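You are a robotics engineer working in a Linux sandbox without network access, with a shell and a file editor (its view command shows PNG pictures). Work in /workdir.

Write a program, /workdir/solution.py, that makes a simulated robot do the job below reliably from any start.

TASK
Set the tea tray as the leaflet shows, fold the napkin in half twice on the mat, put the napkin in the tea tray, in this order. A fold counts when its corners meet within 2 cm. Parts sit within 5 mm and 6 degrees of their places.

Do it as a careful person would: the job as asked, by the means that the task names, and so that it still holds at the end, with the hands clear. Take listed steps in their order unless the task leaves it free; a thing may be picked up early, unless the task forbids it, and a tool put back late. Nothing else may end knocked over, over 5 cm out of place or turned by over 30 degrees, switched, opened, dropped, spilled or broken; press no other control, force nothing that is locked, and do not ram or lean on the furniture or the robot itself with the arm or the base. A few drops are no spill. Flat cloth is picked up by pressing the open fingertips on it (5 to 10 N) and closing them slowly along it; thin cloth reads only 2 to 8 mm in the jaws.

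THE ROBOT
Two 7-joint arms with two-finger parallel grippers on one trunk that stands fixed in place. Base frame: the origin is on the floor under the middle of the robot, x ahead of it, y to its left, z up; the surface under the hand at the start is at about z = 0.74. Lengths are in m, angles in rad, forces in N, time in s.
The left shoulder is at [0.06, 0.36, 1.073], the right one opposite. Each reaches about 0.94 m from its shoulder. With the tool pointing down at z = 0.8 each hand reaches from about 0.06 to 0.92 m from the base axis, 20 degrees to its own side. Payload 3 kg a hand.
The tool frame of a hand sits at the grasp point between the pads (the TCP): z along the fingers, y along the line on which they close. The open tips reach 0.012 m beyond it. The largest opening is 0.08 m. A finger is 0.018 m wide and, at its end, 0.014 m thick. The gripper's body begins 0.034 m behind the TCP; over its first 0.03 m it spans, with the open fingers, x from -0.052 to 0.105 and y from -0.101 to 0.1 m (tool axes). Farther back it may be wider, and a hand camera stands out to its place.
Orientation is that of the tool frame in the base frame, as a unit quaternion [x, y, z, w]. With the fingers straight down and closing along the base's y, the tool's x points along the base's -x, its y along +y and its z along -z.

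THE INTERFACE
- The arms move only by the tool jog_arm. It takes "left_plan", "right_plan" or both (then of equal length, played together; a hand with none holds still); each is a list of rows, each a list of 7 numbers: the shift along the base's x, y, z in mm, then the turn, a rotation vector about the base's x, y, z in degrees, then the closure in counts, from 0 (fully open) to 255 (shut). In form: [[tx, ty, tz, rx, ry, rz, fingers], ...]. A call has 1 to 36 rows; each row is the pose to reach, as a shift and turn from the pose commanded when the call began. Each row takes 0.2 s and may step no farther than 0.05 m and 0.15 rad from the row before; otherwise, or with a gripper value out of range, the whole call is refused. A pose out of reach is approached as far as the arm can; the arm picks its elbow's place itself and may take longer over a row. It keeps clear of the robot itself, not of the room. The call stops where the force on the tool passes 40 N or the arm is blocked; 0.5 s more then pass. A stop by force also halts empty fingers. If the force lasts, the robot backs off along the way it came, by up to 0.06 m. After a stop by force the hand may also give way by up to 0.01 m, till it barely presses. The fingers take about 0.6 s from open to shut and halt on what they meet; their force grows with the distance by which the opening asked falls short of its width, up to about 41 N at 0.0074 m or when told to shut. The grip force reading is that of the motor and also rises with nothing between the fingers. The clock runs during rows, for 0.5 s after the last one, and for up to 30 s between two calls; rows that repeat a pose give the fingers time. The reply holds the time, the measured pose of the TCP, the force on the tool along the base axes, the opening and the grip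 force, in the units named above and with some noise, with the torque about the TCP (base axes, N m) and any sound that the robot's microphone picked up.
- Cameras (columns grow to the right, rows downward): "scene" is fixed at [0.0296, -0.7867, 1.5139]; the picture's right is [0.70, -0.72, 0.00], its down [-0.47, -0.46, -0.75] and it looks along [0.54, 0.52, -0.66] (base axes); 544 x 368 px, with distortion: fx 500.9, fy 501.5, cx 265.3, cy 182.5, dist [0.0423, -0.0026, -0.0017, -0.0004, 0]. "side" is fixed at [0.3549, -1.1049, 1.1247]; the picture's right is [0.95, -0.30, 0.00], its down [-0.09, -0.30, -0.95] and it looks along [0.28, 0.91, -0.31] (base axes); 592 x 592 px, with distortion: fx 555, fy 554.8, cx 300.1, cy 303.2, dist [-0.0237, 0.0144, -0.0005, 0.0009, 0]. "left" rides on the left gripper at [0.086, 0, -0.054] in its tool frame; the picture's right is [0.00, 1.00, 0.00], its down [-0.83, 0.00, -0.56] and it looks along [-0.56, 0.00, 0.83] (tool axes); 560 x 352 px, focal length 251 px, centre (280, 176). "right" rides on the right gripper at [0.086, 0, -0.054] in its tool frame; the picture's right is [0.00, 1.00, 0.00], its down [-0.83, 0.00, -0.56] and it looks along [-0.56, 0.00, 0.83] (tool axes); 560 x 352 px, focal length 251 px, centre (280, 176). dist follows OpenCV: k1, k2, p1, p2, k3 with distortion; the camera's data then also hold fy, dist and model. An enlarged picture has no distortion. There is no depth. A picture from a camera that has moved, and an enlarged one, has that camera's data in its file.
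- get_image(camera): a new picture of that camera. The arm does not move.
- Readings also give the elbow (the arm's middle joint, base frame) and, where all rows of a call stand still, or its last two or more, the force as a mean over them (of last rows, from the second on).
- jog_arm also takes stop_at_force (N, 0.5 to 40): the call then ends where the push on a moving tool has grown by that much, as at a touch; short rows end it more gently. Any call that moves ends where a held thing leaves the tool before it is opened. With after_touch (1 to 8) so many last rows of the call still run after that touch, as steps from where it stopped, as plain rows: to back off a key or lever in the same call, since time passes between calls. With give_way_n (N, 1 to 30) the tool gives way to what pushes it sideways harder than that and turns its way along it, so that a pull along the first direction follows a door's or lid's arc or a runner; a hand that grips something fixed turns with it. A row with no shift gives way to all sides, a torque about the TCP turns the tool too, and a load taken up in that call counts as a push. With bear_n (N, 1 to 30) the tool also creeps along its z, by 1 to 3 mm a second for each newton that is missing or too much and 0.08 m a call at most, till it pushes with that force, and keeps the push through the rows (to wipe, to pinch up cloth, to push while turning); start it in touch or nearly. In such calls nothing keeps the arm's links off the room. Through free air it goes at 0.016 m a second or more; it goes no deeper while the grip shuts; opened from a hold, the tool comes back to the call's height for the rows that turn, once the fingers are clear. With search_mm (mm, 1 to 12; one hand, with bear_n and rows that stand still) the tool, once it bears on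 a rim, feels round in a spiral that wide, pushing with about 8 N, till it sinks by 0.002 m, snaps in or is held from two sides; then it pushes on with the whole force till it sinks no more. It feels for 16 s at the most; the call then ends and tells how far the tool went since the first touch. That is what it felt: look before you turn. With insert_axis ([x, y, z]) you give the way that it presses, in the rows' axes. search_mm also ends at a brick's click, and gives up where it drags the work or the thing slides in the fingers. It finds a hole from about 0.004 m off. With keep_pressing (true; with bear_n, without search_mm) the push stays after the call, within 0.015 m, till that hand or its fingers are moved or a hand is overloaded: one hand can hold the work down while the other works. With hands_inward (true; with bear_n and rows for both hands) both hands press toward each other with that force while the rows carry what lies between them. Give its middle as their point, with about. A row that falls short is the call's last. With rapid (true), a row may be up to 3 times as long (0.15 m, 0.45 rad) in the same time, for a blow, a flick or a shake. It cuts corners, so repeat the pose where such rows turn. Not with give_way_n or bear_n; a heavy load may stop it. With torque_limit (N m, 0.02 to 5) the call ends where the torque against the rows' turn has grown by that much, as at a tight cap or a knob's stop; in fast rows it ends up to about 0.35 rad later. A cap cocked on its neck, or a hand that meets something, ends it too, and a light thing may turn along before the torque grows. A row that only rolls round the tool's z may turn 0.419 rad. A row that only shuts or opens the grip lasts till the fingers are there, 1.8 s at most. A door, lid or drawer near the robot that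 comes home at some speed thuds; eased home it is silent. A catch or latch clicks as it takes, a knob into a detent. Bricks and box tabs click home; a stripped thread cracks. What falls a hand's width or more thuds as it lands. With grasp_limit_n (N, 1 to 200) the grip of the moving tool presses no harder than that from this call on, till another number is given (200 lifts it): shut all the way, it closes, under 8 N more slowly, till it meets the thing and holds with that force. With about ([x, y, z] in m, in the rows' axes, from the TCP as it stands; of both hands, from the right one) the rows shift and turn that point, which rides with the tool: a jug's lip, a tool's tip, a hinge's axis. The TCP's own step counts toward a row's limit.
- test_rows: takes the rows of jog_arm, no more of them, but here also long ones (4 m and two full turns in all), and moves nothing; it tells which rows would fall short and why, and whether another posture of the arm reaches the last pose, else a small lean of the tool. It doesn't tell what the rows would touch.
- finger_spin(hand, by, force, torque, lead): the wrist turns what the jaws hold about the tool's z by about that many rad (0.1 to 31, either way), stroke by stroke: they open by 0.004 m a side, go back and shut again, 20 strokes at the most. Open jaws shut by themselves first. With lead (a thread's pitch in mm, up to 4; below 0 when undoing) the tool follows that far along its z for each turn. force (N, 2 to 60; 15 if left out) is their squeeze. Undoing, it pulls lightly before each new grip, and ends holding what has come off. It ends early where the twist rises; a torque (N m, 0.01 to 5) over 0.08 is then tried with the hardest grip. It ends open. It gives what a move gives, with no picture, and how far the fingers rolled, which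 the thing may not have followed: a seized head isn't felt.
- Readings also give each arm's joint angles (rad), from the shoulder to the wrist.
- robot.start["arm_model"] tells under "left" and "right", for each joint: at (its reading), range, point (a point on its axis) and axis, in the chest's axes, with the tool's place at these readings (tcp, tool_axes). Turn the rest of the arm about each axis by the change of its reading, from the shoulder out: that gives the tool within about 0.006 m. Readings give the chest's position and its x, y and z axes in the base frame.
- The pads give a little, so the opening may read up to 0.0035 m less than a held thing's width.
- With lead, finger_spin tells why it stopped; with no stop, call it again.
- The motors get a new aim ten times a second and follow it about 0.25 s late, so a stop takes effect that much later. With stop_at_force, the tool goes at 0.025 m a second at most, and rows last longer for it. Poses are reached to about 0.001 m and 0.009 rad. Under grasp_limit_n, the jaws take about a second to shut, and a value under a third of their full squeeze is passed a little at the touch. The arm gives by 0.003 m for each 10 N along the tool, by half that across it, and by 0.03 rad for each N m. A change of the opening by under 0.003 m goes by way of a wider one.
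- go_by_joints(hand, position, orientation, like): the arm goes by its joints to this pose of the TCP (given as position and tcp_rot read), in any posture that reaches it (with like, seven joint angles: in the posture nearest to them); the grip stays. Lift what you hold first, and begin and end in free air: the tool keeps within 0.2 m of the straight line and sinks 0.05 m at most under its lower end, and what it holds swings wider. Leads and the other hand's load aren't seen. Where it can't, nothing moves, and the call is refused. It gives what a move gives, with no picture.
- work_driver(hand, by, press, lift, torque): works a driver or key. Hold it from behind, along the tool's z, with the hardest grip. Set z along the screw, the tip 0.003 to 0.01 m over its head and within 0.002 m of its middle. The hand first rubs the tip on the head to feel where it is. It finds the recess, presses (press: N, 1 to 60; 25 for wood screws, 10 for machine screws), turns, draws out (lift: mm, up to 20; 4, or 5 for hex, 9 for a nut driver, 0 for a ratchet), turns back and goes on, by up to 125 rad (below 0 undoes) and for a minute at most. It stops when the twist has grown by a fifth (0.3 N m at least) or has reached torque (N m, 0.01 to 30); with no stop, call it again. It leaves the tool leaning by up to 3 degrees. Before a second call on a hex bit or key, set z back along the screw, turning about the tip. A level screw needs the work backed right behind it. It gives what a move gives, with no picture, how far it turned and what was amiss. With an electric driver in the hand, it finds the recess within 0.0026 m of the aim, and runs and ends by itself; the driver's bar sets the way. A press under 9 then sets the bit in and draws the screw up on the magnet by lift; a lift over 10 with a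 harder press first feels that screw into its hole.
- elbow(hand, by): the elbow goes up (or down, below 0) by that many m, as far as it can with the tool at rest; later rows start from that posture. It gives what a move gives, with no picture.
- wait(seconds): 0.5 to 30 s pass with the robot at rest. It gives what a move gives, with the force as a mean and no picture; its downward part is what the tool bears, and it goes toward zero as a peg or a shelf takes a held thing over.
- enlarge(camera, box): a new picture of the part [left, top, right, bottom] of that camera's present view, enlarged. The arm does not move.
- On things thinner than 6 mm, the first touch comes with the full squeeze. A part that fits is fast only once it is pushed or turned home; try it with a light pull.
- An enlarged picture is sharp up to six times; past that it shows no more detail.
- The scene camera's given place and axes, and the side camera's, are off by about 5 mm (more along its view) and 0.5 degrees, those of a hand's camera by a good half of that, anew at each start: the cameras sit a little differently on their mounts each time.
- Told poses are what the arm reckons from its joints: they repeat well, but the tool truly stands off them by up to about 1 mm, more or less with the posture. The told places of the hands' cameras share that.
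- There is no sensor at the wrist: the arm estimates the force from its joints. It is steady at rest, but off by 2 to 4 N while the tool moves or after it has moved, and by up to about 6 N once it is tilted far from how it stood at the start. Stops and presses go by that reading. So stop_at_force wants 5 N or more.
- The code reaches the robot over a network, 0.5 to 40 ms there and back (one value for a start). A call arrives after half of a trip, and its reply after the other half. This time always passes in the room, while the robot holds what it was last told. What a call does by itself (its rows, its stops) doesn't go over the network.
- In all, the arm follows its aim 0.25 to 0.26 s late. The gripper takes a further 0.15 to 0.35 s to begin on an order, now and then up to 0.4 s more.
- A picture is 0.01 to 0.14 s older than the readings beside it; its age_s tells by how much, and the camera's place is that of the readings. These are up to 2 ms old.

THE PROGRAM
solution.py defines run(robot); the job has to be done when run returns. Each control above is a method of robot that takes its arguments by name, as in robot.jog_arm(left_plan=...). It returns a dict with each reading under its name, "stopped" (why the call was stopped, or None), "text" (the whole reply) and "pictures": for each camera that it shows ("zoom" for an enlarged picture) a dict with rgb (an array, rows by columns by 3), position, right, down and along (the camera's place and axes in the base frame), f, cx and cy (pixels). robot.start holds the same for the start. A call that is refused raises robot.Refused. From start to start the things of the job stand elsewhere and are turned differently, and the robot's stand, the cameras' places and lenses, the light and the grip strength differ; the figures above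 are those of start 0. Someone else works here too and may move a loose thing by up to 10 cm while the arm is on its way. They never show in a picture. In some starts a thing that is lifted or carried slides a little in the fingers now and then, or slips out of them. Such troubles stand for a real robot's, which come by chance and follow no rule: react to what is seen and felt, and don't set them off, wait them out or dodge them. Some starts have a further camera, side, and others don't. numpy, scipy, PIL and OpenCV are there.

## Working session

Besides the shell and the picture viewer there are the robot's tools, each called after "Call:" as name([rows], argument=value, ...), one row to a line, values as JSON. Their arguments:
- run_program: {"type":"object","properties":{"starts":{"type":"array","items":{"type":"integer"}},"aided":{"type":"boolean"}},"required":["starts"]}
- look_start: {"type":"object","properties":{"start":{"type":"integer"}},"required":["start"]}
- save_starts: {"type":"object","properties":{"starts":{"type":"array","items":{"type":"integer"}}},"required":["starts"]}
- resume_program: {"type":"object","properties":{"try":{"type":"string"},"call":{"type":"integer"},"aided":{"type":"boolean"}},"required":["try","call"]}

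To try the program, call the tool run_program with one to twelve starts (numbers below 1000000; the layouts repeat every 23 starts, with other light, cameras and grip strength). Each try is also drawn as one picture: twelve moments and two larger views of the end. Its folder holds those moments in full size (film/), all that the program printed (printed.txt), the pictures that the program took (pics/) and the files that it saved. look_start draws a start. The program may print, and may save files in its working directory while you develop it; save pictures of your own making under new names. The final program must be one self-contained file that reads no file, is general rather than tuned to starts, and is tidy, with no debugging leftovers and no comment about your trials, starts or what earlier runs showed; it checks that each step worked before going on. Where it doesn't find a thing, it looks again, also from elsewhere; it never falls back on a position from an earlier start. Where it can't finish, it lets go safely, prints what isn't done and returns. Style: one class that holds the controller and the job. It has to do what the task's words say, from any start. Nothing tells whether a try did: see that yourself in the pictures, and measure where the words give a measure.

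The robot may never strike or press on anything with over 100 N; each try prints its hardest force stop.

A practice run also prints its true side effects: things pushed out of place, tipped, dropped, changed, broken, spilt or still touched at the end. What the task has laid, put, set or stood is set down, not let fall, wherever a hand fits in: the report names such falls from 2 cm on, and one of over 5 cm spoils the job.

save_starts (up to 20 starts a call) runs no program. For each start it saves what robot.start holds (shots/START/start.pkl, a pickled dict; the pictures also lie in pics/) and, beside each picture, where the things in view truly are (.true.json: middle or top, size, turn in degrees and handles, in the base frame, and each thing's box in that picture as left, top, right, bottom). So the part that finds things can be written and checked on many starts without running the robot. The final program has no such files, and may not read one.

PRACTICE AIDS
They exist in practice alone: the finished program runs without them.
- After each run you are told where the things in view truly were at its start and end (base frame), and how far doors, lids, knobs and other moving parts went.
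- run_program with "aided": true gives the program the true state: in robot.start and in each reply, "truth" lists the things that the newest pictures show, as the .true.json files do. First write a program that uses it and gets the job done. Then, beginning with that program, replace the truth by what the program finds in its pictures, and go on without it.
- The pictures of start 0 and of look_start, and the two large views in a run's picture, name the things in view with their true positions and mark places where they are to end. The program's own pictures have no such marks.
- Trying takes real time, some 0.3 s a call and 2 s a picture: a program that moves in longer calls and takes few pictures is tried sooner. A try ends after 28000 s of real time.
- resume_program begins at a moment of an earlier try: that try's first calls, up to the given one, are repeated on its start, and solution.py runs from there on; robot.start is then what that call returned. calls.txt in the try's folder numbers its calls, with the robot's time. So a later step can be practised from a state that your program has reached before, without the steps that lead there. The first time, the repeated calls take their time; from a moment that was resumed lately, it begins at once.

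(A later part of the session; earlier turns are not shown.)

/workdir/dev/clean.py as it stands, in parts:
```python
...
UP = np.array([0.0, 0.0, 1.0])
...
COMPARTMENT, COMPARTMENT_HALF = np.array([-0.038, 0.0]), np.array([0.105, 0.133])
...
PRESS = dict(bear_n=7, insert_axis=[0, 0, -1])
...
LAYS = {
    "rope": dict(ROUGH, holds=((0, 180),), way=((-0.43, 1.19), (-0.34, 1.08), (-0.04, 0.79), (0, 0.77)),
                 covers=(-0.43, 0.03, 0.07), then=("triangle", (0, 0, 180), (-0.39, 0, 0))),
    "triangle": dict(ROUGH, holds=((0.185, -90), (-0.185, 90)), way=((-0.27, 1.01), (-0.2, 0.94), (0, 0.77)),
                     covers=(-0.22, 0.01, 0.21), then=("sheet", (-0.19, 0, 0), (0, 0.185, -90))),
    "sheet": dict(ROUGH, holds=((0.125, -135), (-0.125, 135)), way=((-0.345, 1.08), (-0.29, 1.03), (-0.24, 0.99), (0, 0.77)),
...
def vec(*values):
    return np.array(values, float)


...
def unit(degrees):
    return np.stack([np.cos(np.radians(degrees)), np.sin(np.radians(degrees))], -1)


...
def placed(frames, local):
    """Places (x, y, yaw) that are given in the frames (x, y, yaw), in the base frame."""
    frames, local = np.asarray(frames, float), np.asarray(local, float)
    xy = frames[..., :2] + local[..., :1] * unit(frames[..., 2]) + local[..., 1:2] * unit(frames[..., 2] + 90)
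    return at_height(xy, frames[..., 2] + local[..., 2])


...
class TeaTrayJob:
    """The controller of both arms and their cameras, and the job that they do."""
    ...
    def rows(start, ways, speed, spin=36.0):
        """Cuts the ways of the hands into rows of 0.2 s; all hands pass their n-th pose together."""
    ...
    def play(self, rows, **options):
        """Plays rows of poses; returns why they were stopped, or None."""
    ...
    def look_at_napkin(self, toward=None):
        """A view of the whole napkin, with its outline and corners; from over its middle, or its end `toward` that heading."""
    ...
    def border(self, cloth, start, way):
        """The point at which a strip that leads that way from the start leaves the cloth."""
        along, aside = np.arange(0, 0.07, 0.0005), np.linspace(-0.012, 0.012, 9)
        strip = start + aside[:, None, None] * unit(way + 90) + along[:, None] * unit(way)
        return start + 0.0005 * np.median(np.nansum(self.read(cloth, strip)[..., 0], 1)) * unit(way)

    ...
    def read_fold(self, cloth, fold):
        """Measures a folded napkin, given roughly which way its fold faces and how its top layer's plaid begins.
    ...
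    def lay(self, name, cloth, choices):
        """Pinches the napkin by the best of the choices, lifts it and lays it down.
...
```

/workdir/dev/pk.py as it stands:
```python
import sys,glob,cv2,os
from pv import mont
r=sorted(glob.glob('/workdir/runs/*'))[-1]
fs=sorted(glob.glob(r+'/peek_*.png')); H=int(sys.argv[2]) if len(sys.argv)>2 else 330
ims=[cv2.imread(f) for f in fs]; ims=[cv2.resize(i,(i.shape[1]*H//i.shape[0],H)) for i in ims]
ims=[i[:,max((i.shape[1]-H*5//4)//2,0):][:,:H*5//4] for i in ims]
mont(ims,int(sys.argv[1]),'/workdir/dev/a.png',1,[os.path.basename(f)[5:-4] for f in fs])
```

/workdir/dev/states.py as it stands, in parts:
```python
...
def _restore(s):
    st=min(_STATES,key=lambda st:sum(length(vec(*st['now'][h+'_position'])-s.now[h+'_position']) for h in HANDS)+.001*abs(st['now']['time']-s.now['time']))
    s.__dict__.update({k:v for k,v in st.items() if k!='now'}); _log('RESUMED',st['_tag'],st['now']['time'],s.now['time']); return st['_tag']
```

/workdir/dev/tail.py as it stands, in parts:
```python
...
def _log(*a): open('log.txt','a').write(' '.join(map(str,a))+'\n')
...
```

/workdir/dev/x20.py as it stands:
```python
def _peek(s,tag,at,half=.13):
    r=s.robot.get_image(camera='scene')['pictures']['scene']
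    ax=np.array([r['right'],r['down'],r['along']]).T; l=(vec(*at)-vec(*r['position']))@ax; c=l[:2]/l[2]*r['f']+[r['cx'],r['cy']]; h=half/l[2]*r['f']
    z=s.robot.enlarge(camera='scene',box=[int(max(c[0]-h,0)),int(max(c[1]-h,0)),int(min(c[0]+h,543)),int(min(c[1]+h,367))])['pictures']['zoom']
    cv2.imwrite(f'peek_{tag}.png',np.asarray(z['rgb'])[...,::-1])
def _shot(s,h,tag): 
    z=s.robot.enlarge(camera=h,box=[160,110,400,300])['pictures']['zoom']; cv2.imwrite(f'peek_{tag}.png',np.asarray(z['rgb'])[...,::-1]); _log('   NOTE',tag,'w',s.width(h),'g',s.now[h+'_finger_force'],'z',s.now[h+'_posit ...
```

```bash
cd /workdir; cat src/6_cloth_see.py src/7_cloth.py
```

```text
    # ---------------------------------------------------------------- seeing the napkin

    def flatten(self, picture, centre, half):
        """The picture laid on the mat: where it shows the napkin, and how red that is there."""
        points = self.plane(centre, (half, half), CELL, CLOTH_Z)
        shows = self.sample(picture, self.napkin_pixels(picture), points)
        red = self.sample(picture, np.clip(picture["colour"][..., 0] + 0.1, 0, 0.9), points)
        return dict(points=points[..., :2], layers=np.dstack([shows, red]))

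    def look_at_napkin(self, toward=None):
        """A view of the whole napkin, with its outline and corners; from over its middle, or its end `toward` that heading."""
        for attempt in range(6):
            if not len(self.napkin):
                self.search(attempt)
                continue
            middle = (self.napkin.min(0) + self.napkin.max(0)) / 2
            ring = unit(np.arange(0, 360, 15))
            cover = self.napkin[np.argmax(self.napkin @ ring.T, 0)] + (0.05 + 0.02 * attempt) * ring
            target = middle if toward is None else self.napkin[np.argmax(self.napkin @ unit(toward))]
            cloth = self.flatten(self.view(HANDS, target, cover, 0.48 + 0.025 * attempt), middle, 0.4)
            shows = cloth["layers"][..., 0]
            pieces = self.blobs((shows > 0.5) & (self.room(at_height(cloth["points"], 0.78), ["tray"]) > 0.004), 1500)
            self.napkin = cloth["points"][pieces[0]][::40] if pieces else np.zeros((0, 2))
            if not pieces:
                continue
            if attempt >= 2 or not (self.morph(pieces[0], cv2.MORPH_DILATE, 3) & np.isnan(shows)).any():
                return self.describe(cloth, ndimage.binary_fill_holes(pieces[0]))
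        raise RuntimeError("the napkin was not found")

    def describe(self, cloth, mask):
        shows = cloth["layers"][..., 0]
        shows[...] = np.where(np.isnan(shows), np.nan, mask)
        cloth.update(inside=cloth["points"][mask], area=mask.sum() * CELL ** 2, tips=self.tips(cloth))
        corners = [self.fit_corner(cloth, *tip) for tip in cloth["tips"]]
        cloth["corners"] = []
        for corner in sorted(corners, key=lambda corner: -corner["score"]):
            if corner["score"] > 0.55 and all(length(corner["at"] - other["at"]) > 0.02 for other in cloth["corners"]):
                cloth["corners"].append(corner)
        return cloth

    @staticmethod
    def quad(cloth):
        """The four points of the outline that span the most, anticlockwise: place, way into the cloth and score as a corner."""
        inside = cloth["inside"]
        hull = cv2.convexHull(inside.astype(np.float32))[:, 0].astype(float)
        cross = np.outer(hull[:, 0], hull[:, 1]) - np.outer(hull[:, 1], hull[:, 0])
        triangles = cross[:, :, None] + cross[None] + cross.T[:, None]
        i, j = np.unravel_index(np.argmax(triangles.max(2) - triangles.min(2)), cross.shape)
        result = []
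        for tip in hull[[i, triangles[i, j].argmin(), j, triangles[i, j].argmax()]]:
            near = [corner for corner in cloth["corners"] if length(corner["at"] - tip) < 0.14 * (corner["score"] - 0.45)]
            if near:
                blunt = max(length(inside - near[0]["at"]).min() - 0.003, 0)
                result.append(dict(near[0], inward=normed(near[0]["edges"].sum(0)), score=near[0]["score"] - 10 * blunt))
            else:
                result.append(dict(at=tip, inward=normed(inside[length(inside - tip) < 0.04].mean(0) - tip), score=0.4))
        return result

    def tips(self, cloth):
        """The points at which the outline juts out, each with the direction that leads into the cloth."""
        shows, radius = cloth["layers"][..., 0], int(0.024 / CELL)
        mask = shows > 0.5
        disc = cv2.getStructuringElement(cv2.MORPH_ELLIPSE, (2 * radius + 1,) * 2) / (np.pi * radius ** 2)
        share = cv2.filter2D(np.nan_to_num(shows), -1, disc)
        rim = mask & ~self.morph(mask, cv2.MORPH_ERODE, 1) & (share < 0.4)
        inside, tips = cloth["points"][mask], []
        for point in cloth["points"][rim][np.argsort(share[rim])]:
            if all(length(point - tip) > 0.025 for tip, _ in tips):
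                tips.append((point, normed(inside[length(inside - point) < 0.04].mean(0) - point)))
        return tips[:12]

    @staticmethod
    def read(cloth, points):
        """The view's layers at points of the mat, given as rows by columns."""
        cells = ((points - cloth["points"][0, 0]) / CELL).astype(np.float32)
        return cv2.remap(cloth["layers"], cells[..., 1], cells[..., 0], cv2.INTER_LINEAR, borderValue=(np.nan,) * 4)

    @staticmethod
    def plaid(material):
        """How red the napkin is at these places, measured from its white corner."""
        white = np.clip(0.5 + (PLAID / 6 - abs(wrap(material - PLAID / 6, 0, PLAID))) / 0.003, 0, 1)
        return (1 - 0.7 * white[..., 0]) * (1 - 0.7 * white[..., 1])

    def fit_patch(self, cloth, place, offsets, red, inside, stages):
        """Moves a patch, given as offsets from a place (x, y, angle), to where it fits best: (score, place)."""
        known = np.isfinite(inside)
        plain = inside > 0.5
        red = normed(red[plain] - red[plain].mean())
        for reach, swing in stages:
            places = place + np.stack(grid(*[np.linspace(-r, r, 7) for r in (*np.broadcast_to(reach, 2), swing)]), -1)
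            places[:, :2] = place[:2] + (places[:, :2] - place[:2]) @ axes(place[2])
            points = places[:, None, :2] + offsets[:, :1] * unit(places[:, 2])[:, None] + offsets[:, 1:] * unit(places[:, 2] + 90)[:, None]
            shows, seen = np.moveaxis(self.read(cloth, points), -1, 0)
            seen = np.nan_to_num(seen[:, plain], nan=0.45)
            wrong = np.nan_to_num(abs(shows - inside), nan=0.3)
            scores = normed(seen - seen.mean(1, keepdims=True)) @ red - wrong[:, plain].mean(1)
            if (known & ~plain).any():
                scores -= 0.8 * wrong[:, known & ~plain].mean(1)
            place = places[np.argmax(scores)]
        return scores.max(), place

    def fit_corner(self, cloth, tip, inward):
        """The napkin's corner that fits a tip best: its place, its two edges and where in the plaid they begin."""
        steps = np.r_[-0.009, -0.006, -0.003, np.arange(0.002, 0.047, 0.003)]
        offsets = np.stack(grid(steps, steps), -1)
        inside = (offsets > 0).all(1).astype(float)
        fits = []
        for begins in itertools.product((0, PLAID / 3), repeat=2):
            fits.append((*self.fit_patch(cloth, vec(*tip, heading(inward) - 45), offsets, self.plaid(offsets + begins), inside,
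                                         ((0.006, 21), (0.002, 6))), begins))
        score, place, begins = max(fits, key=lambda fit: fit[0])
        return dict(score=score, at=place[:2], edges=axes(place[2]), begins=vec(*begins))

    def fit_plaid(self, cloth, place, begins, along, across, reach):
        """Moves a place (x, y, angle) that stands for a corner of the plaid till the checks in a box beside it fit."""
        offsets = np.stack(grid(np.arange(*along, 0.003), np.arange(*across, 0.003)), -1)
        return self.fit_patch(cloth, place, offsets, self.plaid(offsets + begins), np.ones(len(offsets)),
                              ((reach, 9), (0.003, 3), (0.001, 1)))

    @staticmethod
    def next_corner(begins, steps=1):
        """Where in the plaid the edges begin at the corner that comes so many steps later, anticlockwise."""
        for _ in range(steps % 4):
            begins = vec(begins[1], PLAID / 3 - begins[0])
        return begins

    def border(self, cloth, start, way):
        """The point at which a strip that leads that way from the start leaves the cloth."""
        along, aside = np.arange(0, 0.07, 0.0005), np.linspace(-0.012, 0.012, 9)
        strip = start + aside[:, None, None] * unit(way + 90) + along[:, None] * unit(way)
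        return start + 0.0005 * np.median(np.nansum(self.read(cloth, strip)[..., 0], 1)) * unit(way)

    def middles(self, cloth):
        """The middles of opposite edges that lie flat, found by counting the checks from a clear corner.

        Each entry holds both middles (x, y, the edge's direction) and where in the plaid the first edge begins.
        """
        found = []
        for corner, back in itertools.product([tip for tip in self.quad(cloth) if tip["score"] > 0.8], (0, 1)):
            begins, places = self.next_corner(corner["begins"], -back), [vec(*corner["at"], heading(corner["edges"][0]) - 90 * back)]
            for along, across in [(checks * (1 - 2 * back), 0) for checks in (1.0, 2.0, 2.0)] + [(0, 2.0)] * 5:
                score, place = self.fit_plaid(cloth, placed(places[-1], (along * PLAID, across * PLAID, 0)), begins, (-0.03, 0.03),
                                              (-0.042, -0.006) if across else (0.006, 0.042), 0.006)
                if score < 0.6:
                    break
                places.append(place)
            else:
                pair = places[3], places[-1] + vec(0, 0, 180)
                misses = [length(self.border(cloth, placed(place, (0, 0.03, 0))[:2], place[2] - 90) - place[:2]) for place in pair]
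                central = length((pair[0] + pair[1])[:2] / 2 - cloth["inside"].mean(0)) < 0.028
                if central and max(misses) < 0.0045 and all(length(place[:2] - other[0][:2]) > 0.05 for place in pair for other in found):
                    found.append((*pair, begins))
        return found

    def read_fold(self, cloth, fold):
        """Measures a folded napkin, given roughly which way its fold faces and how its top layer's plaid begins.

        Returns None if it hasn't that shape. Else the fold gains, for the left end, the middle and the right end
        of the open edge: the top layer's places there, and the gaps (along, aside) to the layer under it.
        """
        tips = np.array([tip["at"] for tip in self.quad(cloth)])
        tips = np.roll(tips, -np.argmax(tips @ unit(fold["facing"] + 45)), 0)
        sides = np.roll(tips, -1, 0) - tips
        if (abs(length(sides) - np.tile([NAPKIN / 2, fold["long"]], 2)) > 0.045).any():
            return None
        facing = heading(sides[3] - sides[1] + (sides[2] - sides[0]) @ axes(90)) - 90
        frame, tops, gaps, scores, widths = axes(facing), [], [], [], []
        for index, side in ((1, 1), (2, -1)):
            inner = tips[index] + vec(0.03, -0.03 * side) @ frame
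            outer = self.border(cloth, inner, facing + 180) + self.border(cloth, inner, facing + 90 * side) - inner
            score, top = self.fit_plaid(cloth, vec(*(outer + vec(0.01, -0.008 * side) @ frame), facing + 90 * (index - 2)),
                                        self.next_corner(fold["begins"], index - 2), (0.004, 0.046), (0.004, 0.046), 0.012)
            own = top[2] - 90 * (index - 2)
            inner = top[:2] + vec(0.022, -0.022 * side) @ axes(own)
            gaps.append([(length(self.border(cloth, inner, own + turn) - inner) - 0.023) * sign for turn, sign in ((180, -1), (90 * side, side))])
            widths.append(2 * (self.border(cloth, top[:2] + vec(0.125, -0.045 * side) @ frame, facing) - top[:2]) @ frame[0] - NAPKIN)
            tops.append(top[:2])
            scores.append(score)
        _, middle = self.fit_plaid(cloth, vec(*np.mean(tops, 0), facing - 90), self.next_corner(fold["begins"], -1),
                                   (-0.033, 0.033), (0.004, 0.04), 0.011)
        inner = middle[:2] + 0.022 * frame[0]
        aside = gaps[0][1] + gaps[1][1]
        gaps.insert(1, [0.023 - length(self.border(cloth, inner, facing + 180) - inner), aside])
        tops.insert(1, middle[:2])
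        return dict(fold, facing=facing, tops=np.array(tops), gaps=np.array(gaps), widths=vec(*widths), scores=vec(*scores), cloth=cloth)


    # ---------------------------------------------------------------- planning a lay

    def assignments(self, name):
        """The ways to give the holds of a lay to the hands."""
        return [(self.tray_hand,)] if name == "carry" else list(itertools.permutations(HANDS, len(LAYS[name]["holds"])))

    @staticmethod
    def handy(hand, xy, yaw):
        """The yaw, taken round to where the wrist has its range at that place."""
        return wrap(yaw, heading(xy - SHOULDER[hand][:2]) - 45 * SIDE[hand])

    @staticmethod
    def crowding(room, wanted=0.015):
        return 20 * np.maximum(wanted - room, 0) + 200 * np.maximum(min(wanted, 0) - room, 0)

    def pinches(self, name, hold, hand, grips, wanted=0.015):
        """The poses, by flip and tilt, in which the hand can take the grips (x, y, yaw), and what each costs.

        Near its shoulder the arm is too stiff to bear gently on the mat.
        """
        lay, xy = LAYS[name], grips[..., None, None, :2]
        tilts, flips = vec(*lay["tilts"][hold]), vec(*lay["flips"])[:, None]
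        yaw = self.handy(hand, xy, grips[..., None, None, 2] + flips)
        poses = pose(xy, PINCH_Z, yaw, tilts[:, None] * unit(yaw), lay["opening"])
        stiff = 12 * np.maximum(0.44 - length(xy - SHOULDER[hand][:2]), 0)
        return poses, self.crowding(self.slack({hand: poses}), wanted) + stiff + 0.0002 * ((tilts - tilts[0]) ** 2 + flips)

    def footprint(self, name, sites):
        """Points of the napkin as it lies after the lay at these sites."""
        back, front, half = LAYS[name]["covers"]
        x, y = grid(np.linspace(back, front, 5), np.linspace(-half, half, 5))
        return placed(sites[..., None, :], np.c_[x, y, 0 * x])[..., :2]

    def sites(self, name):
        """The best frames (x, y, yaw) for a lay, with their costs: on the mat, clear of things, good for the next grips."""
        lay = LAYS[name]
        to_end = (-np.mean(lay["covers"][:2]), 0, 0)
        if name == "carry":
            return placed(placed(self.tray, [[*COMPARTMENT, turn] for turn in (90, -90)]), to_end), np.zeros(2)
        if name not in self.best_sites:
            x, y, yaw = grid(np.linspace(-0.12, 0.08, 11), np.linspace(-0.15, 0.15, 11), np.arange(0, 360, 15))
            sites = placed(placed(self.mat, np.c_[x, y, yaw]), to_end)
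            cloth = self.footprint(name, sites)
            overhang = np.maximum((abs((cloth - self.mat[:2]) @ axes(self.mat[2]).T) - self.mat_half).max(-1) + 0.015, 0)
            off_table = np.maximum(self.table[0] - cloth, cloth - self.table[1]).max(-1)
            room = np.minimum(self.room(at_height(cloth, CLOTH_Z + 0.01)), -off_table).min(-1)
            costs = ((6 if lay["exact"] else 2) * (overhang.max(-1) + 3 * overhang.mean(-1))
                     + 0.5 * self.crowding(room, 0.04) + 0.3 * np.hypot(x, y))
            best = np.argsort(costs)[:1500]
            sites, costs = sites[best], costs[best] + self.strain(name, sites[best])
            best = np.argsort(costs)[:600]
            sites, costs = sites[best], costs[best]
            costs += 1.5 * np.concatenate([self.ease(lay["then"][0], placed(some[:, None], lay["then"][1:]))
                                           for some in np.array_split(sites, 12)])
            best = np.argsort(costs)[:200]
            self.best_sites[name] = sites[best], costs[best] - self.strain(name, sites[best])
        return self.best_sites[name]

    def strain(self, name, sites):
        """What the hardest end of the lay's way costs the hands at each site."""
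        lay, costs = LAYS[name], {}
        ends = vec(lay["way"][0], lay["way"][-1])
        for (hold, (aside, yaw)), hand in itertools.product(enumerate(lay["holds"]), HANDS):
            places = placed(sites[:, None, None], [(x, aside, yaw) for x in ends[:, 0]])
            yaws = self.handy(hand, places[..., :2], places[..., 2] + vec(*lay["flips"])[:, None])
            costs[hold, hand] = self.leaned(hand, pose(places, ends[:, 1], yaws), lay["tilts"][hold][:1])[1].max(-1).min(-1)
        return np.min([sum(costs[pair] for pair in enumerate(hands)) for hands in self.assignments(name)], 0)

    def ease(self, name, grips):
        """What it costs to take each of these sets of grips with room to spare."""
        return np.min([self.first_poses(name, hands, grips, 0.028)[1].min((-1, -2)) for hands in self.assignments(name)], 0)

    def leaned(self, hand, poses, tilts):
        """The poses, each with the lean that suits it best, and what they cost; near the mat level tips are best."""
        along = [tilt * unit(poses[..., 3]) for tilt in tilts]
        outward = normed(poses[..., :2] - SHOULDER[hand][:2])
        leans = np.stack(along + [along[0] + angle * outward for angle in (12, 22, 32, 44)], -2)
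        options = pose(poses[..., None, :2], poses[..., None, 2], poses[..., None, 3], leans, 0)
        uneven = abs((leans * unit(options[..., 3] + 90)).sum(-1)) * (options[..., 2] < 0.78)
        costs = self.crowding(self.slack({hand: options})) + 0.0001 * length(leans - along[0][..., None, :]) ** 2 + 0.02 * uneven
        return pick_along(options, costs.argmin(-1)), costs.min(-1)

    def plan_lay(self, name, choices):
        """The best of the choices (cost, grips) for a lay: its site and each hand's poses from the pinch on; or None."""
        lay, options = LAYS[name], []
        for (cost, grips), hands in itertools.product(choices, self.assignments(name)):
            sites, site_costs = self.sites(name) if lay["covers"] else (placed(grips, (-lay["way"][0][0], 0, 0)), np.zeros(1))
            starts, start_costs = self.first_poses(name, hands, grips)
            if start_costs.min() > 1.2:
                continue
            swing = wrap(sites[:, 2] - 90 - heading(grips[-1, :2] - grips[0, :2])) if len(hands) == 2 else 0 * site_costs
            totals, ways = (cost + site_costs + 2e-5 * swing ** 2)[:, None, None] + start_costs, []
            for hold, hand in enumerate(hands):
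                aside, yaw = lay["holds"][hold]
                aside = np.sign(aside) * min(abs(aside), length(grips[0, :2] - grips[-1, :2]) / 2 + lay["widen"])
                places = placed(sites[:, None], [(x, aside, yaw) for x, _ in lay["way"]])[:, None]
                twist = wrap(sites[:, 2] + yaw - grips[hold, 2] - swing)
                first = starts[hand][:, 0, 3] if hold == 0 else starts[hand][0, :, 3]
                yaws = (first + (swing + twist)[:, None])[..., None]
                if len(hands) == 1:
                    yaws = self.handy(hand, places[..., -1:, :2], yaws)
                way, costs = self.leaned(hand, pose(places, vec(*lay["way"])[:, 1], yaws), lay["tilts"][hold])
                totals = totals + np.expand_dims(costs.max(-1), 2 - hold)
                ways.append(way)
            if len(hands) == 2:
                room = self.slack(dict(zip(hands, (ways[0][:, :, None], ways[1][:, None]))))
                totals += self.crowding(room.min(-1), 0.008)
            else:
                totals -= 0.4 * SIDE[hands[0]] * (sites[:, 1, None, None] + grips[0, 1])
            for site, *flips in np.transpose(np.unravel_index(np.argsort(totals, None)[:8], totals.shape)):
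                options.append((totals[(site, *flips)], sites[site], grips,
                                {hand: [starts[hand][tuple(flips)], *ways[hold][site, flips[hold]]] for hold, hand in enumerate(hands)}))
        plans = []
        for cost, site, grips, ways in sorted(options, key=lambda option: option[0])[:16]:
            ways = self.lifted(name, ways)
            rows = self.rows({hand: way[0] for hand, way in ways.items()}, ways, 0.1, 30)
            idle = {OTHER[hand]: self.aside(OTHER[hand], own) for hand, own in rows.items() if len(rows) == 1}
            cost += self.crowding(self.slack({**rows, **idle}).min(), 0.005)
            plans.append(dict(cost=cost, site=site, grips=grips, ways=ways, idle=idle, done=False))
        return min((plan for plan in plans if plan["cost"] < 7), key=lambda plan: plan["cost"], default=None)

    def first_poses(self, name, hands, grips, wanted=0.015):
        """The best poses for taking the grips, and their costs, by the flip of the first hand and of the second."""
        poses, costs = {}, 0
        for hold, hand in enumerate(hands):
            own, own_costs = self.pinches(name, hold, hand, grips[..., hold, :], wanted)
            others = (-3, -1) if hold == 0 else (-4, -2)
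            poses[hand] = np.expand_dims(own, (others[0] - 1, others[1] - 1))
            costs = costs + np.expand_dims(own_costs, others)
        shape = (*costs.shape[:-2], -1)
        together = self.crowding(self.between(*(self.arm(hand, own) for hand, own in poses.items())), 0.004) if len(hands) == 2 else 0
        poses = {hand: np.broadcast_to(own, (*costs.shape, 7)).reshape(*shape, 7) for hand, own in poses.items()}
        costs = (costs + together).reshape(shape)
        return {hand: pick_along(own, costs.argmin(-1)) for hand, own in poses.items()}, costs.min(-1)

    def lifted(self, name, ways):
        """The ways with the poses that lead from the pinch up to where the napkin hangs, turning about the hands' middle."""
        ends = np.array([way[:2] for way in ways.values()])
        middles, spans = ends[..., :2].mean(0), ends[0, :, :2] - ends[-1, :, :2]
        swing = wrap(heading(spans[1]) - heading(spans[0]))
        shares = vec(0, 0, 0.2, 0.4, 0.6, 0.8)
        heights = vec(0.2, 0.9, 1, 1, 1, 1) if LAYS[name]["exact"] else vec(0.1, 0.4, 0.7, 0.9, 1, 1)
        line = np.interp(shares, (0, 1), length(spans))[:, None] * unit(heading(spans[0]) + shares * swing)
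        result = {}
        for hold, (hand, way) in enumerate(ways.items()):
            xy = middles[0] + shares[:, None] * (middles[1] - middles[0]) + (0.5 - hold) * line
            poses = pose(xy, way[0][2] + heights * (way[1][2] - way[0][2]), way[0][3] + shares * (way[1][3] - way[0][3]))
            result[hand] = np.array([way[0], *self.leaned(hand, poses, [way[0][4:6] @ unit(way[0][3])])[0], *way[1:]])
        return result
```

```bash
cd /workdir/dev; cat x20.py x21.py x22.py; cat b.sh build.sh; cat x7.py x12.py c1.py
```

```text
def _peek(s,tag,at,half=.13):
    r=s.robot.get_image(camera='scene')['pictures']['scene']
    ax=np.array([r['right'],r['down'],r['along']]).T; l=(vec(*at)-vec(*r['position']))@ax; c=l[:2]/l[2]*r['f']+[r['cx'],r['cy']]; h=half/l[2]*r['f']
    z=s.robot.enlarge(camera='scene',box=[int(max(c[0]-h,0)),int(max(c[1]-h,0)),int(min(c[0]+h,543)),int(min(c[1]+h,367))])['pictures']['zoom']
    cv2.imwrite(f'peek_{tag}.png',np.asarray(z['rgb'])[...,::-1])
def _shot(s,h,tag): 
    z=s.robot.enlarge(camera=h,box=[160,110,400,300])['pictures']['zoom']; cv2.imwrite(f'peek_{tag}.png',np.asarray(z['rgb'])[...,::-1]); _log('   NOTE',tag,'w',s.width(h),'g',s.now[h+'_finger_force'],'z',s.now[h+'_position'][2],s.now[h+'_force'])
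LAYS['second'].update(thin=(0.0008,0.0008))
def _shot(s,h,tag): 
    z=s.robot.enlarge(camera=h,box=[160,110,400,300])['pictures']['zoom']; cv2.imwrite(f'peek_{tag}.png',np.asarray(z['rgb'])[...,::-1])
def _draw(s,rows,_f=TeaTrayJob.draw):
    n=len(rows['left']); _log('   widths',[s.width(h) for h in rows]); k=np.argmax(rows['left'][:,2]>.85); h=list(rows)[1]
    s.play({h:o[:k] for h,o in rows.items()}); _shot(s,h,'d')
    s.play({h:o[k:n-22] for h,o in rows.items()}); at=(s.aim['left'][:3]+s.aim['right'][:3])/2-.08*UP; _peek(s,'e',at,.16)
    return _f(s,{h:o[n-22:] for h,o in rows.items()})
TeaTrayJob.draw=_draw
def _pinch(s,grips,_f=TeaTrayJob.pinch):
    r=_f(s,grips); h=list(grips)[1]; _shot(s,h,'a'); d=grips[h]['down']; inward=unit(d[3])
    s.move({g:[shifted(s.aim[g],z=-.011)] for g in grips},.05)
    s.play({h:np.array([shifted(s.aim[h],opening=14)]*2)})
    up=shifted(s.aim[h],z=.022); over=shifted(up,.009*inward,opening=30); over[4:6]=8*inward
    s.move({h:[up,over]},.1); _shot(s,h,'b')
    s.touch(h,s.skimming(over,.003)[2],5)
    s.play({h:np.array([shifted(s.aim[h],opening=o) for o in (22,14,6,0,0)])},grasp_limit_n=200)
    s.move({g:[shifted(s.aim[g],z=.011)] for g in grips},.03); _shot(s,h,'c')
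    return r
TeaTrayJob.pinch=_pinch
def _run(s):
    _restore(s); fold=s.quarter(s._fold)
    s.read_fold(s.look_at_napkin(toward=fold['facing']+225),fold); _peek(s,'f',[*s.napkin.mean(0),.75],.14)
TeaTrayJob.run=_run
CAP=600
DEPTH,OPEN=.034,46
LAYS['carry'].update(thin=(0.0008,),depths=None,opening=OPEN,thick=.02,way=((-0.25,1.06),(-0.25,0.985),(-0.18,0.93),(-0.05,0.80),(0,0.77)),covers=(-0.21,0.025,0.1))
def _sites(s,name,_f=TeaTrayJob.sites):
    if name!='carry': return _f(s,name)
    return placed(placed(s.tray,[[*COMPARTMENT,t] for t in (135,-135)]),(0.093,0,0)),np.zeros(2)
TeaTrayJob.sites=_sites
def _draw(s,rows,_f=TeaTrayJob.draw):
    h=list(rows)[0]; _shot(s,h,'a'); m=np.argmax(rows[h][:,2]>1.05)
    s.play({h:rows[h][:m]}); _peek(s,'b',s.aim[h][:3]-.12*UP,.18); n=len(rows[h])-14
    s.play({h:rows[h][m:n]}); _peek(s,'c',s.aim[h][:3]-.08*UP,.18)
    return _f(s,{h:rows[h][n:]})
TeaTrayJob.draw=_draw
def _run(s):
    _restore(s); fold=s.read_fold(s.look_at_napkin(toward=s._fold['facing']+225),s._fold)
    cloth=fold['cloth']; way=fold['facing']+45; edge=cloth['inside'][np.argmax(cloth['inside']@unit(way))]
    plan=s.lay('carry',cloth,[(0,vec(*(edge-DEPTH*unit(way)),way+90)[None])])
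    f=plan['site'][2]-45
    s.read_fold(s.look_at_napkin(toward=f+225),dict(fold,facing=f)); _peek(s,'d',[*s.napkin.mean(0),.75],.14)
TeaTrayJob.run=_run
CAP=6000
#!/bin/bash
cd /workdir; dev/build.sh dev/c1.py dev/x12.py dev/x7.py dev/states.py dev/x20.py dev/$1.py >/dev/null; rm -f dev/a.png; date +%T
#!/bin/bash
cd /workdir; cat src/[0-8]*.py > dev/clean.py; cat dev/clean.py dev/tail.py "$@" > solution.py; python3 -c "import ast;ast.parse(open('solution.py').read())"; wc -l dev/clean.py
_c5=TeaTrayJob.call
def _c6(s,control,**k):
    if s.now['time']>CAP and control=='enlarge': raise RuntimeError('cap')
    return _c5(s,control,**k)
TeaTrayJob.call=_c6
CAP=900
for _name in 'even free_corner smooth clear_hands'.split(): _trace(_name)
def _run(s):
    try: s.survey(); s.set_tray(); s.place_napkin(); s.set_tray(); _log('DONE')
    finally: s.clear_hands()
TeaTrayJob.run=_run
def _truth(s,tag):
    t=_T.get('napkin')
    if not t: return
    c=np.array(t['own_corners']); d=np.sort([length(c[i,:2]-c[j,:2]) for i in range(4) for j in range(i)])
    _log('           FOLD',tag,'dists',(1000*d).round().astype(int).tolist(),('z'+str((1000*c[:,2]-743).round().astype(int).tolist()) if d[-1]<.1 else ''),'open',t['lies_open'],'mid',t['centre'][:2])
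CLOTH_LOG=False
for _name in 'halve quarter stow lay pinch let_go offset stroke recentre part_layers'.split(): _trace(_name)
def _truth(s,tag):
    t=_T.get('napkin')
    if not t: return
    c=np.array(t['own_corners'])[:,:2]; d=np.sort([length(c[i]-c[j]) for i in range(4) for j in range(i)])
    _log('           FOLD',tag,'dists',(1000*d).round().astype(int).tolist(),'open',t['lies_open'],'mid',t['centre'][:2])
_look=TeaTrayJob.look_at_napkin
def _look2(s,*a,**k):
    _stack.append('look'); c=_look(s,*a,**k); _stack.pop(); q=s.quad(c); P=np.array([k['at'] for k in q])
    _log(f"{s.now['time']:6.1f} #{s._calls}   LOOK p{_n[0]} area {c['area']/NAPKIN**2:.2f}",*[f"{k['score']:.2f}" for k in q],(1000*length(P-np.roll(P,1,0))).astype(int),(1000*length(P[:2]-P[2:])).astype(int)); _truth(s,''); return c
TeaTrayJob.look_at_napkin=_look2
_rf=TeaTrayJob.read_fold
def _rf2(s,c,f):
    r=_rf(s,c,f); pickle.dump({k:f[k] for k in('facing','begins','long')},open(f'fold{_n[0]:03d}.pkl','wb')); t=_T.get('napkin')
    if r is None: _log('           READ none'); return r
    tr=''
    if t:
        C=np.array(t['own_corners'])[:,:2]; fr=axes(r['facing'])
        tr=[(1000*(C[length(C-top)<.06]-top)@fr.T).round().astype(int).tolist() for top in r['tops'][::2]]
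    _log('           READ',(1000*r['gaps']).round().astype(int).tolist(),'w',(1000*r['widths']).round().astype(int).tolist(),r['scores'].round(2),'true',tr); return r
TeaTrayJob.read_fold=_rf2
_plan=TeaTrayJob.plan_lay
def _plan2(s,name,ch):
    pl=_plan(s,name,ch)
    if pl: _log(f"           PLAN {name} cost {pl['cost']:.2f} site {_fmt(pl['site'])}",*[f"{h[0]} {w[0][:2].round(3)} {w[0][3]:.0f}>{w[-1][3]:.0f} t{w[0][4:6]@unit(w[0][3]):.0f} L{length(w[:,4:6]).max():.0f}" for h,w in pl['ways'].items()])
    elif ch: _log('           NOPLAN',name,len(ch))
    return pl
TeaTrayJob.plan_lay=_plan2
_call3=TeaTrayJob.call
def _call4(s,control,**k):
    if control in('go_by_joints','elbow'): b=s.now[k['hand']+'_joint angles']
    r=_call3(s,control,**k)
    if control in('go_by_joints','elbow'): _log('           JOINTS',control,k['hand'],np.round(b,1).tolist(),np.round(s.now[k['hand']+'_joint angles'],1).tolist(),r['stopped'])
    if 'leant' in r['text'] and r['stopped']: _log('           ELBOWS',s.now['left_elbow'],s.now['right_elbow'],s.wall)
    return r
TeaTrayJob.call=_call4
```

```bash
cd /workdir/dev; cat > x23.py <<'E'
DEPTH,OPEN=.027,80
LAYS['carry'].update(thin=(0.0008,),depths=None,opening=OPEN,thick=.02,sweep=False,holds=((0,180),),tilts=((0,),),leave=0,
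   way=((-0.21,1.06),(-0.21,0.975),(-0.17,0.93),(-0.05,0.80),(0,0.77)),covers=(-0.21,0.025,0.1))
def _sites(s,name,_f=TeaTrayJob.sites):
    if name!='carry': return _f(s,name)
    return placed(placed(s.tray,[[*COMPARTMENT,t] for t in (135,-135)]),(0.093,0,0)),np.zeros(2)
TeaTrayJob.sites=_sites
def _draw(s,rows,_f=TeaTrayJob.draw):
    h=list(rows)[0]; _shot(s,h,'a'); m=np.argmax(rows[h][:,2]>1.05); k=np.argmax(rows[h][:,2]>.82)
    s.play({h:rows[h][:k]}); _shot(s,h,'b')
    s.play({h:rows[h][k:m]}); _peek(s,'c',s.aim[h][:3]-.12*UP,.18); n=len(rows[h])-14
    s.play({h:rows[h][m:n]}); _peek(s,'d',s.aim[h][:3]-.08*UP,.18)
    return _f(s,{h:rows[h][n:]})
TeaTrayJob.draw=_draw
def _run(s):
    _restore(s); fold=s.read_fold(s.look_at_napkin(toward=s._fold['facing']+225),s._fold)
    cloth=fold['cloth']; way=fold['facing']+225; inner=fold['tops'][2]-.04*unit(way)
    edge=s.border(cloth,inner,way+45)+s.border(cloth,inner,way-45)-inner
    plan=s.lay('carry',cloth,[(0,vec(*(edge-DEPTH*unit(way)),way+180)[None])])
    f=plan['site'][2]-225
    s.read_fold(s.look_at_napkin(toward=f+225),dict(fold,facing=f)); _peek(s,'e',[*s.napkin.mean(0),.75],.14)
TeaTrayJob.run=_run
CAP=6000
E
cat last.sh; grep -n "READ" ../runs/089*/log.txt | head; ./b.sh x23
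```

```text
#!/bin/bash
r=$(ls /workdir/runs | tail -${1:-1} | head -1); echo $r; grep -E 'PLAN|^ +\. |READ|FOLD|widths|Error|END|NOTE| stroke \[' /workdir/runs/$r/log.txt | grep -v ' touch$' | sed -E 's/ +/ /g; s/0\./\./g; s/^(END \S+ cpu \S+).*/\1/' | cut -c1-200
5:           READ [[-3, -1], [-3, -2], [-1, -2]] w [-5, 9] [0.93 0.98] true [[], [[5, -4], [-3, -3], [-1, -1], [10, 7]]]
21:           READ [[-10, -2], [-13, -25], [-6, -23]] w [-20, -9] [0.84 0.37] true [[], [[9, -26], [3, 2], [5, -11], [2, 7]]]
07:19:10
```

Call:
resume_program(try="085_start24", call=283, aided=true)

```text
start 24: the program ran to its end; ended at 585 s after 24 calls; force stops 0; side effects: none; picture: runs/090_start24/film.png
truly, at the start (base frame, m): tea tray middle [0.684, 0.455, 0.751], turned -78.0 degrees; tea caddy middle [0.867, -0.374, 0.776], turned -127.0 degrees; sugar tin middle [0.778, -0.447, 0.767], turned 17.0 degrees; milk powder tin middle [0.691, -0.345, 0.765], turned 46.0 degrees; enamel cup middle [0.565, -0.432, 0.771], turned 130.0 degrees; napkin middle [0.728, -0.033, 0.761], its own corners [[0.774, -0.114, 0.745], [0.736, -0.01, 0.744], [0.603, 0.085, 0.745], [0.727, -0.104, 0.744]], 29% lying open; mat top [0.73, -0.045, 0.743], turned 90.0 degrees; tea tray top [0.676, 0.492, 0.746], turned -78.0 degrees; tea tray leaflet middle [0.378, 0.017, 0.873], turned 91.0 degrees
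truly, at the end (base frame, m): tea tray middle [0.684, 0.455, 0.751], turned -78.0 degrees; tea caddy middle [0.804, 0.37, 0.782], turned -127.0 degrees; sugar tin middle [0.738, 0.357, 0.773], turned 47.0 degrees; milk powder tin middle [0.677, 0.344, 0.771], turned 48.0 degrees; enamel cup middle [0.611, 0.33, 0.777], turned 153.0 degrees; napkin middle [0.66, 0.486, 0.763], its own corners [[0.722, 0.578, 0.769], [0.733, 0.599, 0.76], [0.733, 0.6, 0.775], [0.622, 0.436, 0.746]], 20% lying open; mat top [0.73, -0.045, 0.743], turned 90.0 degrees; tea tray top [0.676, 0.492, 0.746], turned -78.0 degrees
```

```bash
cd /workdir/dev; ./last.sh; python3 pk.py 3 420
```

```text
090_start24
 FOLD dists [3, 6, 7, 12, 14, 17] z[3, 5, 9, 1] open .25 mid [.662, .018]
 READ [[-3, -1], [-3, -2], [-1, -2]] w [-5, 9] [.93 .98] true [[], [[5, -4], [-3, -3], [-1, -1], [10, 7]]]
 PLAN carry cost -.25 site [.7242, .5679, 417.25] l [.737 .062] -148>-123 t0 L0
 . l[.7373, .0616, .7557] F[-2.1, 2.4, 6.8] w.0043 g22.0 
 NOTE a w .0043 g 21.9 z .765 [-.2, -.3, -1.2]
 NOTE b w .0043 g 22.3 z .8063 [-.7, .1, .3]
 FOLD dists [1, 24, 25, 174, 197, 198] open .2 mid [.66, .486]
 READ none
END 584.9 cpu 2.0
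```

View /workdir/dev/a.png

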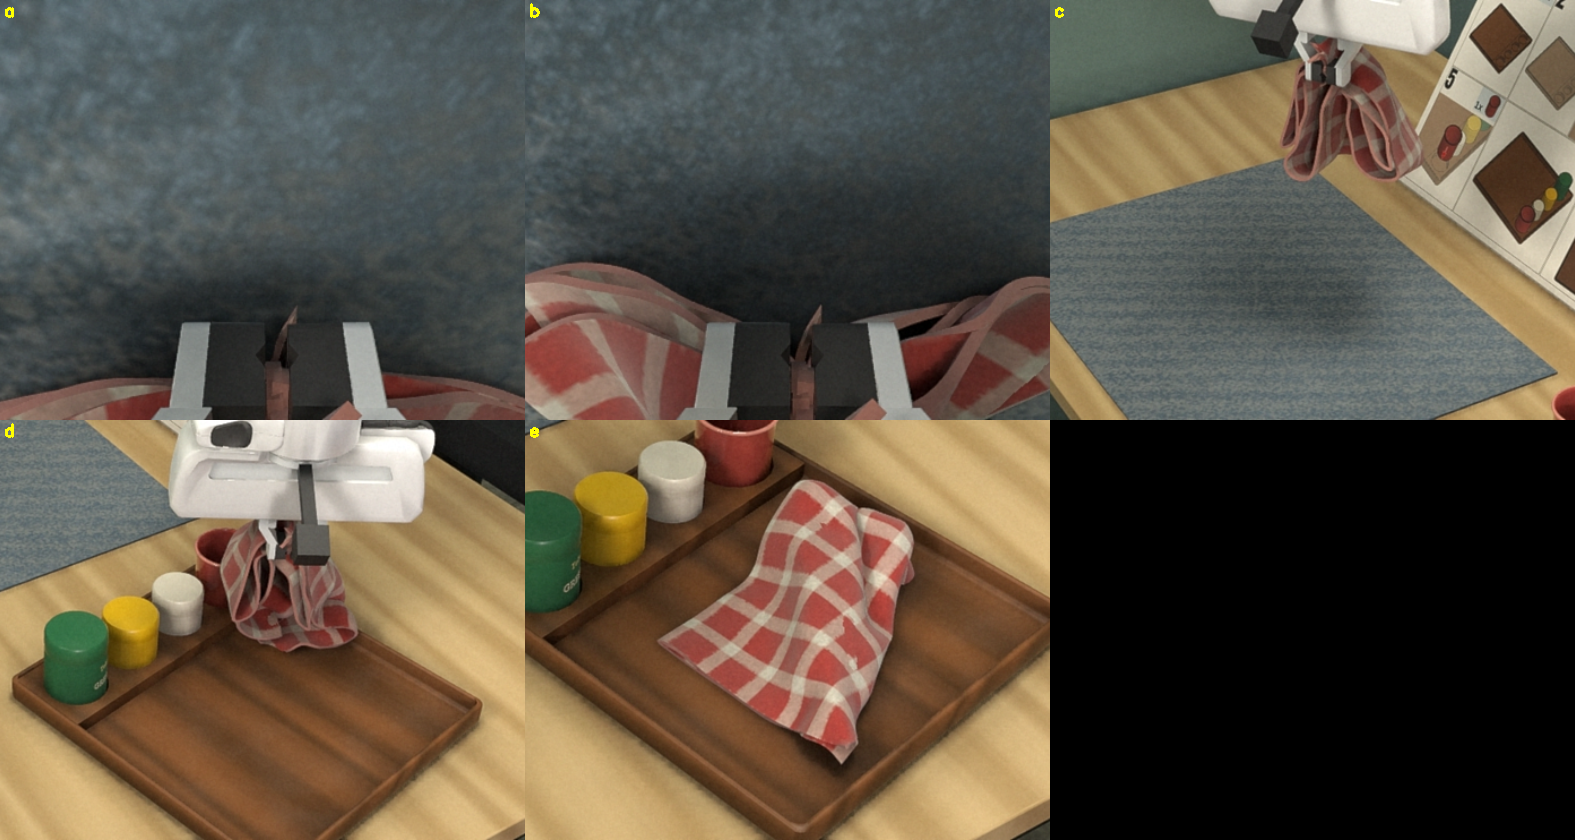

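```bash
cd /workdir/dev; cat > x24.py <<'E'
import os,time
_t0=time.time()
DEPTH,OPEN,BEAR,ASIDE=.042,60,12,0.0
PRESS['bear_n']=BEAR
LAYS['carry'].update(thin=(0.0008,),depths=(DEPTH,),opening=OPEN,thick=.02,leave=DEPTH-.005,covers=(-.165+DEPTH-.01,DEPTH-.005,.085),
  way=((-0.185, 1.02), (-0.185, 0.91), (-0.13, 0.865), (-0.04, 0.79), (0, 0.77)))
def _draw(s,rows,_f=TeaTrayJob.draw):
    h=list(rows)[0]; _shot(s,h,'a'); m=np.argmax(rows[h][:,2]>1.01); k=np.argmax(rows[h][:,2]>.82)
    s.play({h:rows[h][:m]}); _peek(s,'c',s.aim[h][:3]-.1*UP,.15); n=len(rows[h])-10
    s.play({h:rows[h][m:n]}); _peek(s,'d',s.aim[h][:3]-.06*UP,.15)
    return _f(s,{h:rows[h][n:]})
TeaTrayJob.draw=_draw
def _run(s):
    _log('NOTE',os.getcwd(),os.path.exists('/workdir/dev'),time.ctime())
    _restore(s); fold=s.read_fold(s.look_at_napkin(toward=s._fold['facing']+225),s._fold)
    cloth, facing = fold["cloth"], fold["facing"]
    nose = s.border(cloth, fold["tops"][::2].mean(0) + 0.125 * unit(facing)+ASIDE*unit(facing+90), facing)
    plan = s.lay("carry", cloth, [(0, vec(*(nose - DEPTH * unit(facing)), facing + 90)[None])])
    f=plan['site'][2]
    s.read_fold(s.look_at_napkin(toward=f+225),dict(fold,facing=f)); _peek(s,'e',[*s.napkin.mean(0),.75],.14)
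    _log('NOTE',time.ctime())
TeaTrayJob.run=_run
CAP=6000
E
./b.sh x24
```

```text
07:27:13
```

Call:
resume_program(try="085_start24", call=283, aided=true)

```text
start 24: the program ran to its end; ended at 582 s after 23 calls; force stops 0; side effects: none; picture: runs/091_start24/film.png
truly, at the start (base frame, m): tea tray middle [0.684, 0.455, 0.751], turned -78.0 degrees; tea caddy middle [0.867, -0.374, 0.776], turned -127.0 degrees; sugar tin middle [0.778, -0.447, 0.767], turned 17.0 degrees; milk powder tin middle [0.691, -0.345, 0.765], turned 46.0 degrees; enamel cup middle [0.565, -0.432, 0.771], turned 130.0 degrees; napkin middle [0.728, -0.033, 0.761], its own corners [[0.774, -0.114, 0.745], [0.736, -0.01, 0.744], [0.603, 0.085, 0.745], [0.727, -0.104, 0.744]], 29% lying open; mat top [0.73, -0.045, 0.743], turned 90.0 degrees; tea tray top [0.676, 0.492, 0.746], turned -78.0 degrees; tea tray leaflet middle [0.378, 0.017, 0.873], turned 91.0 degrees
truly, at the end (base frame, m): tea tray middle [0.684, 0.455, 0.751], turned -78.0 degrees; tea caddy middle [0.804, 0.37, 0.782], turned -127.0 degrees; sugar tin middle [0.738, 0.357, 0.773], turned 47.0 degrees; milk powder tin middle [0.677, 0.344, 0.771], turned 48.0 degrees; enamel cup middle [0.611, 0.33, 0.777], turned 153.0 degrees; napkin middle [0.671, 0.482, 0.756], its own corners [[0.617, 0.394, 0.747], [0.626, 0.376, 0.749], [0.643, 0.377, 0.758], [0.63, 0.414, 0.747]], 23% lying open; mat top [0.73, -0.045, 0.743], turned 90.0 degrees; tea tray top [0.676, 0.492, 0.746], turned -78.0 degrees
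```

```bash
cd /workdir/dev; ./last.sh; python3 pk.py 4 400
```

```text
091_start24
NOTE /workdir/runs/091_start24 True Thu Dec 24 07:27:39 2026
 FOLD dists [3, 6, 7, 12, 14, 17] z[3, 5, 9, 1] open .25 mid [.662, .018]
 READ [[-2, 0], [-3, -2], [0, -2]] w [-3, 9] [.93 .98] true [[], [[5, -3], [-2, -3], [-1, -1], [11, 7]]]
 PLAN carry cost -.21 site [.7208, .4998, 372.25] l [.616 .021] -104>102 t0 L0
 . l[.6187, .017, .7569] F[-7.0, 1.9, 12.5] w.0027 g22.0 
 NOTE a w .0027 g 21.9 z .7641 [-1.3, 1.0, -1.2]
 FOLD dists [17, 20, 24, 31, 38, 39] z[4, 6, 15, 4] open .23 mid [.671, .482]
 READ [[-4, 21], [-18, 28], [-17, 7]] w [0, -80] [.95 .6 ] true [[], [[-19, 26], [-15, 6], [2, 3], [-2, 42]]]
NOTE Thu Dec 24 07:30:18 2026
END 581.9 cpu 1.8
```

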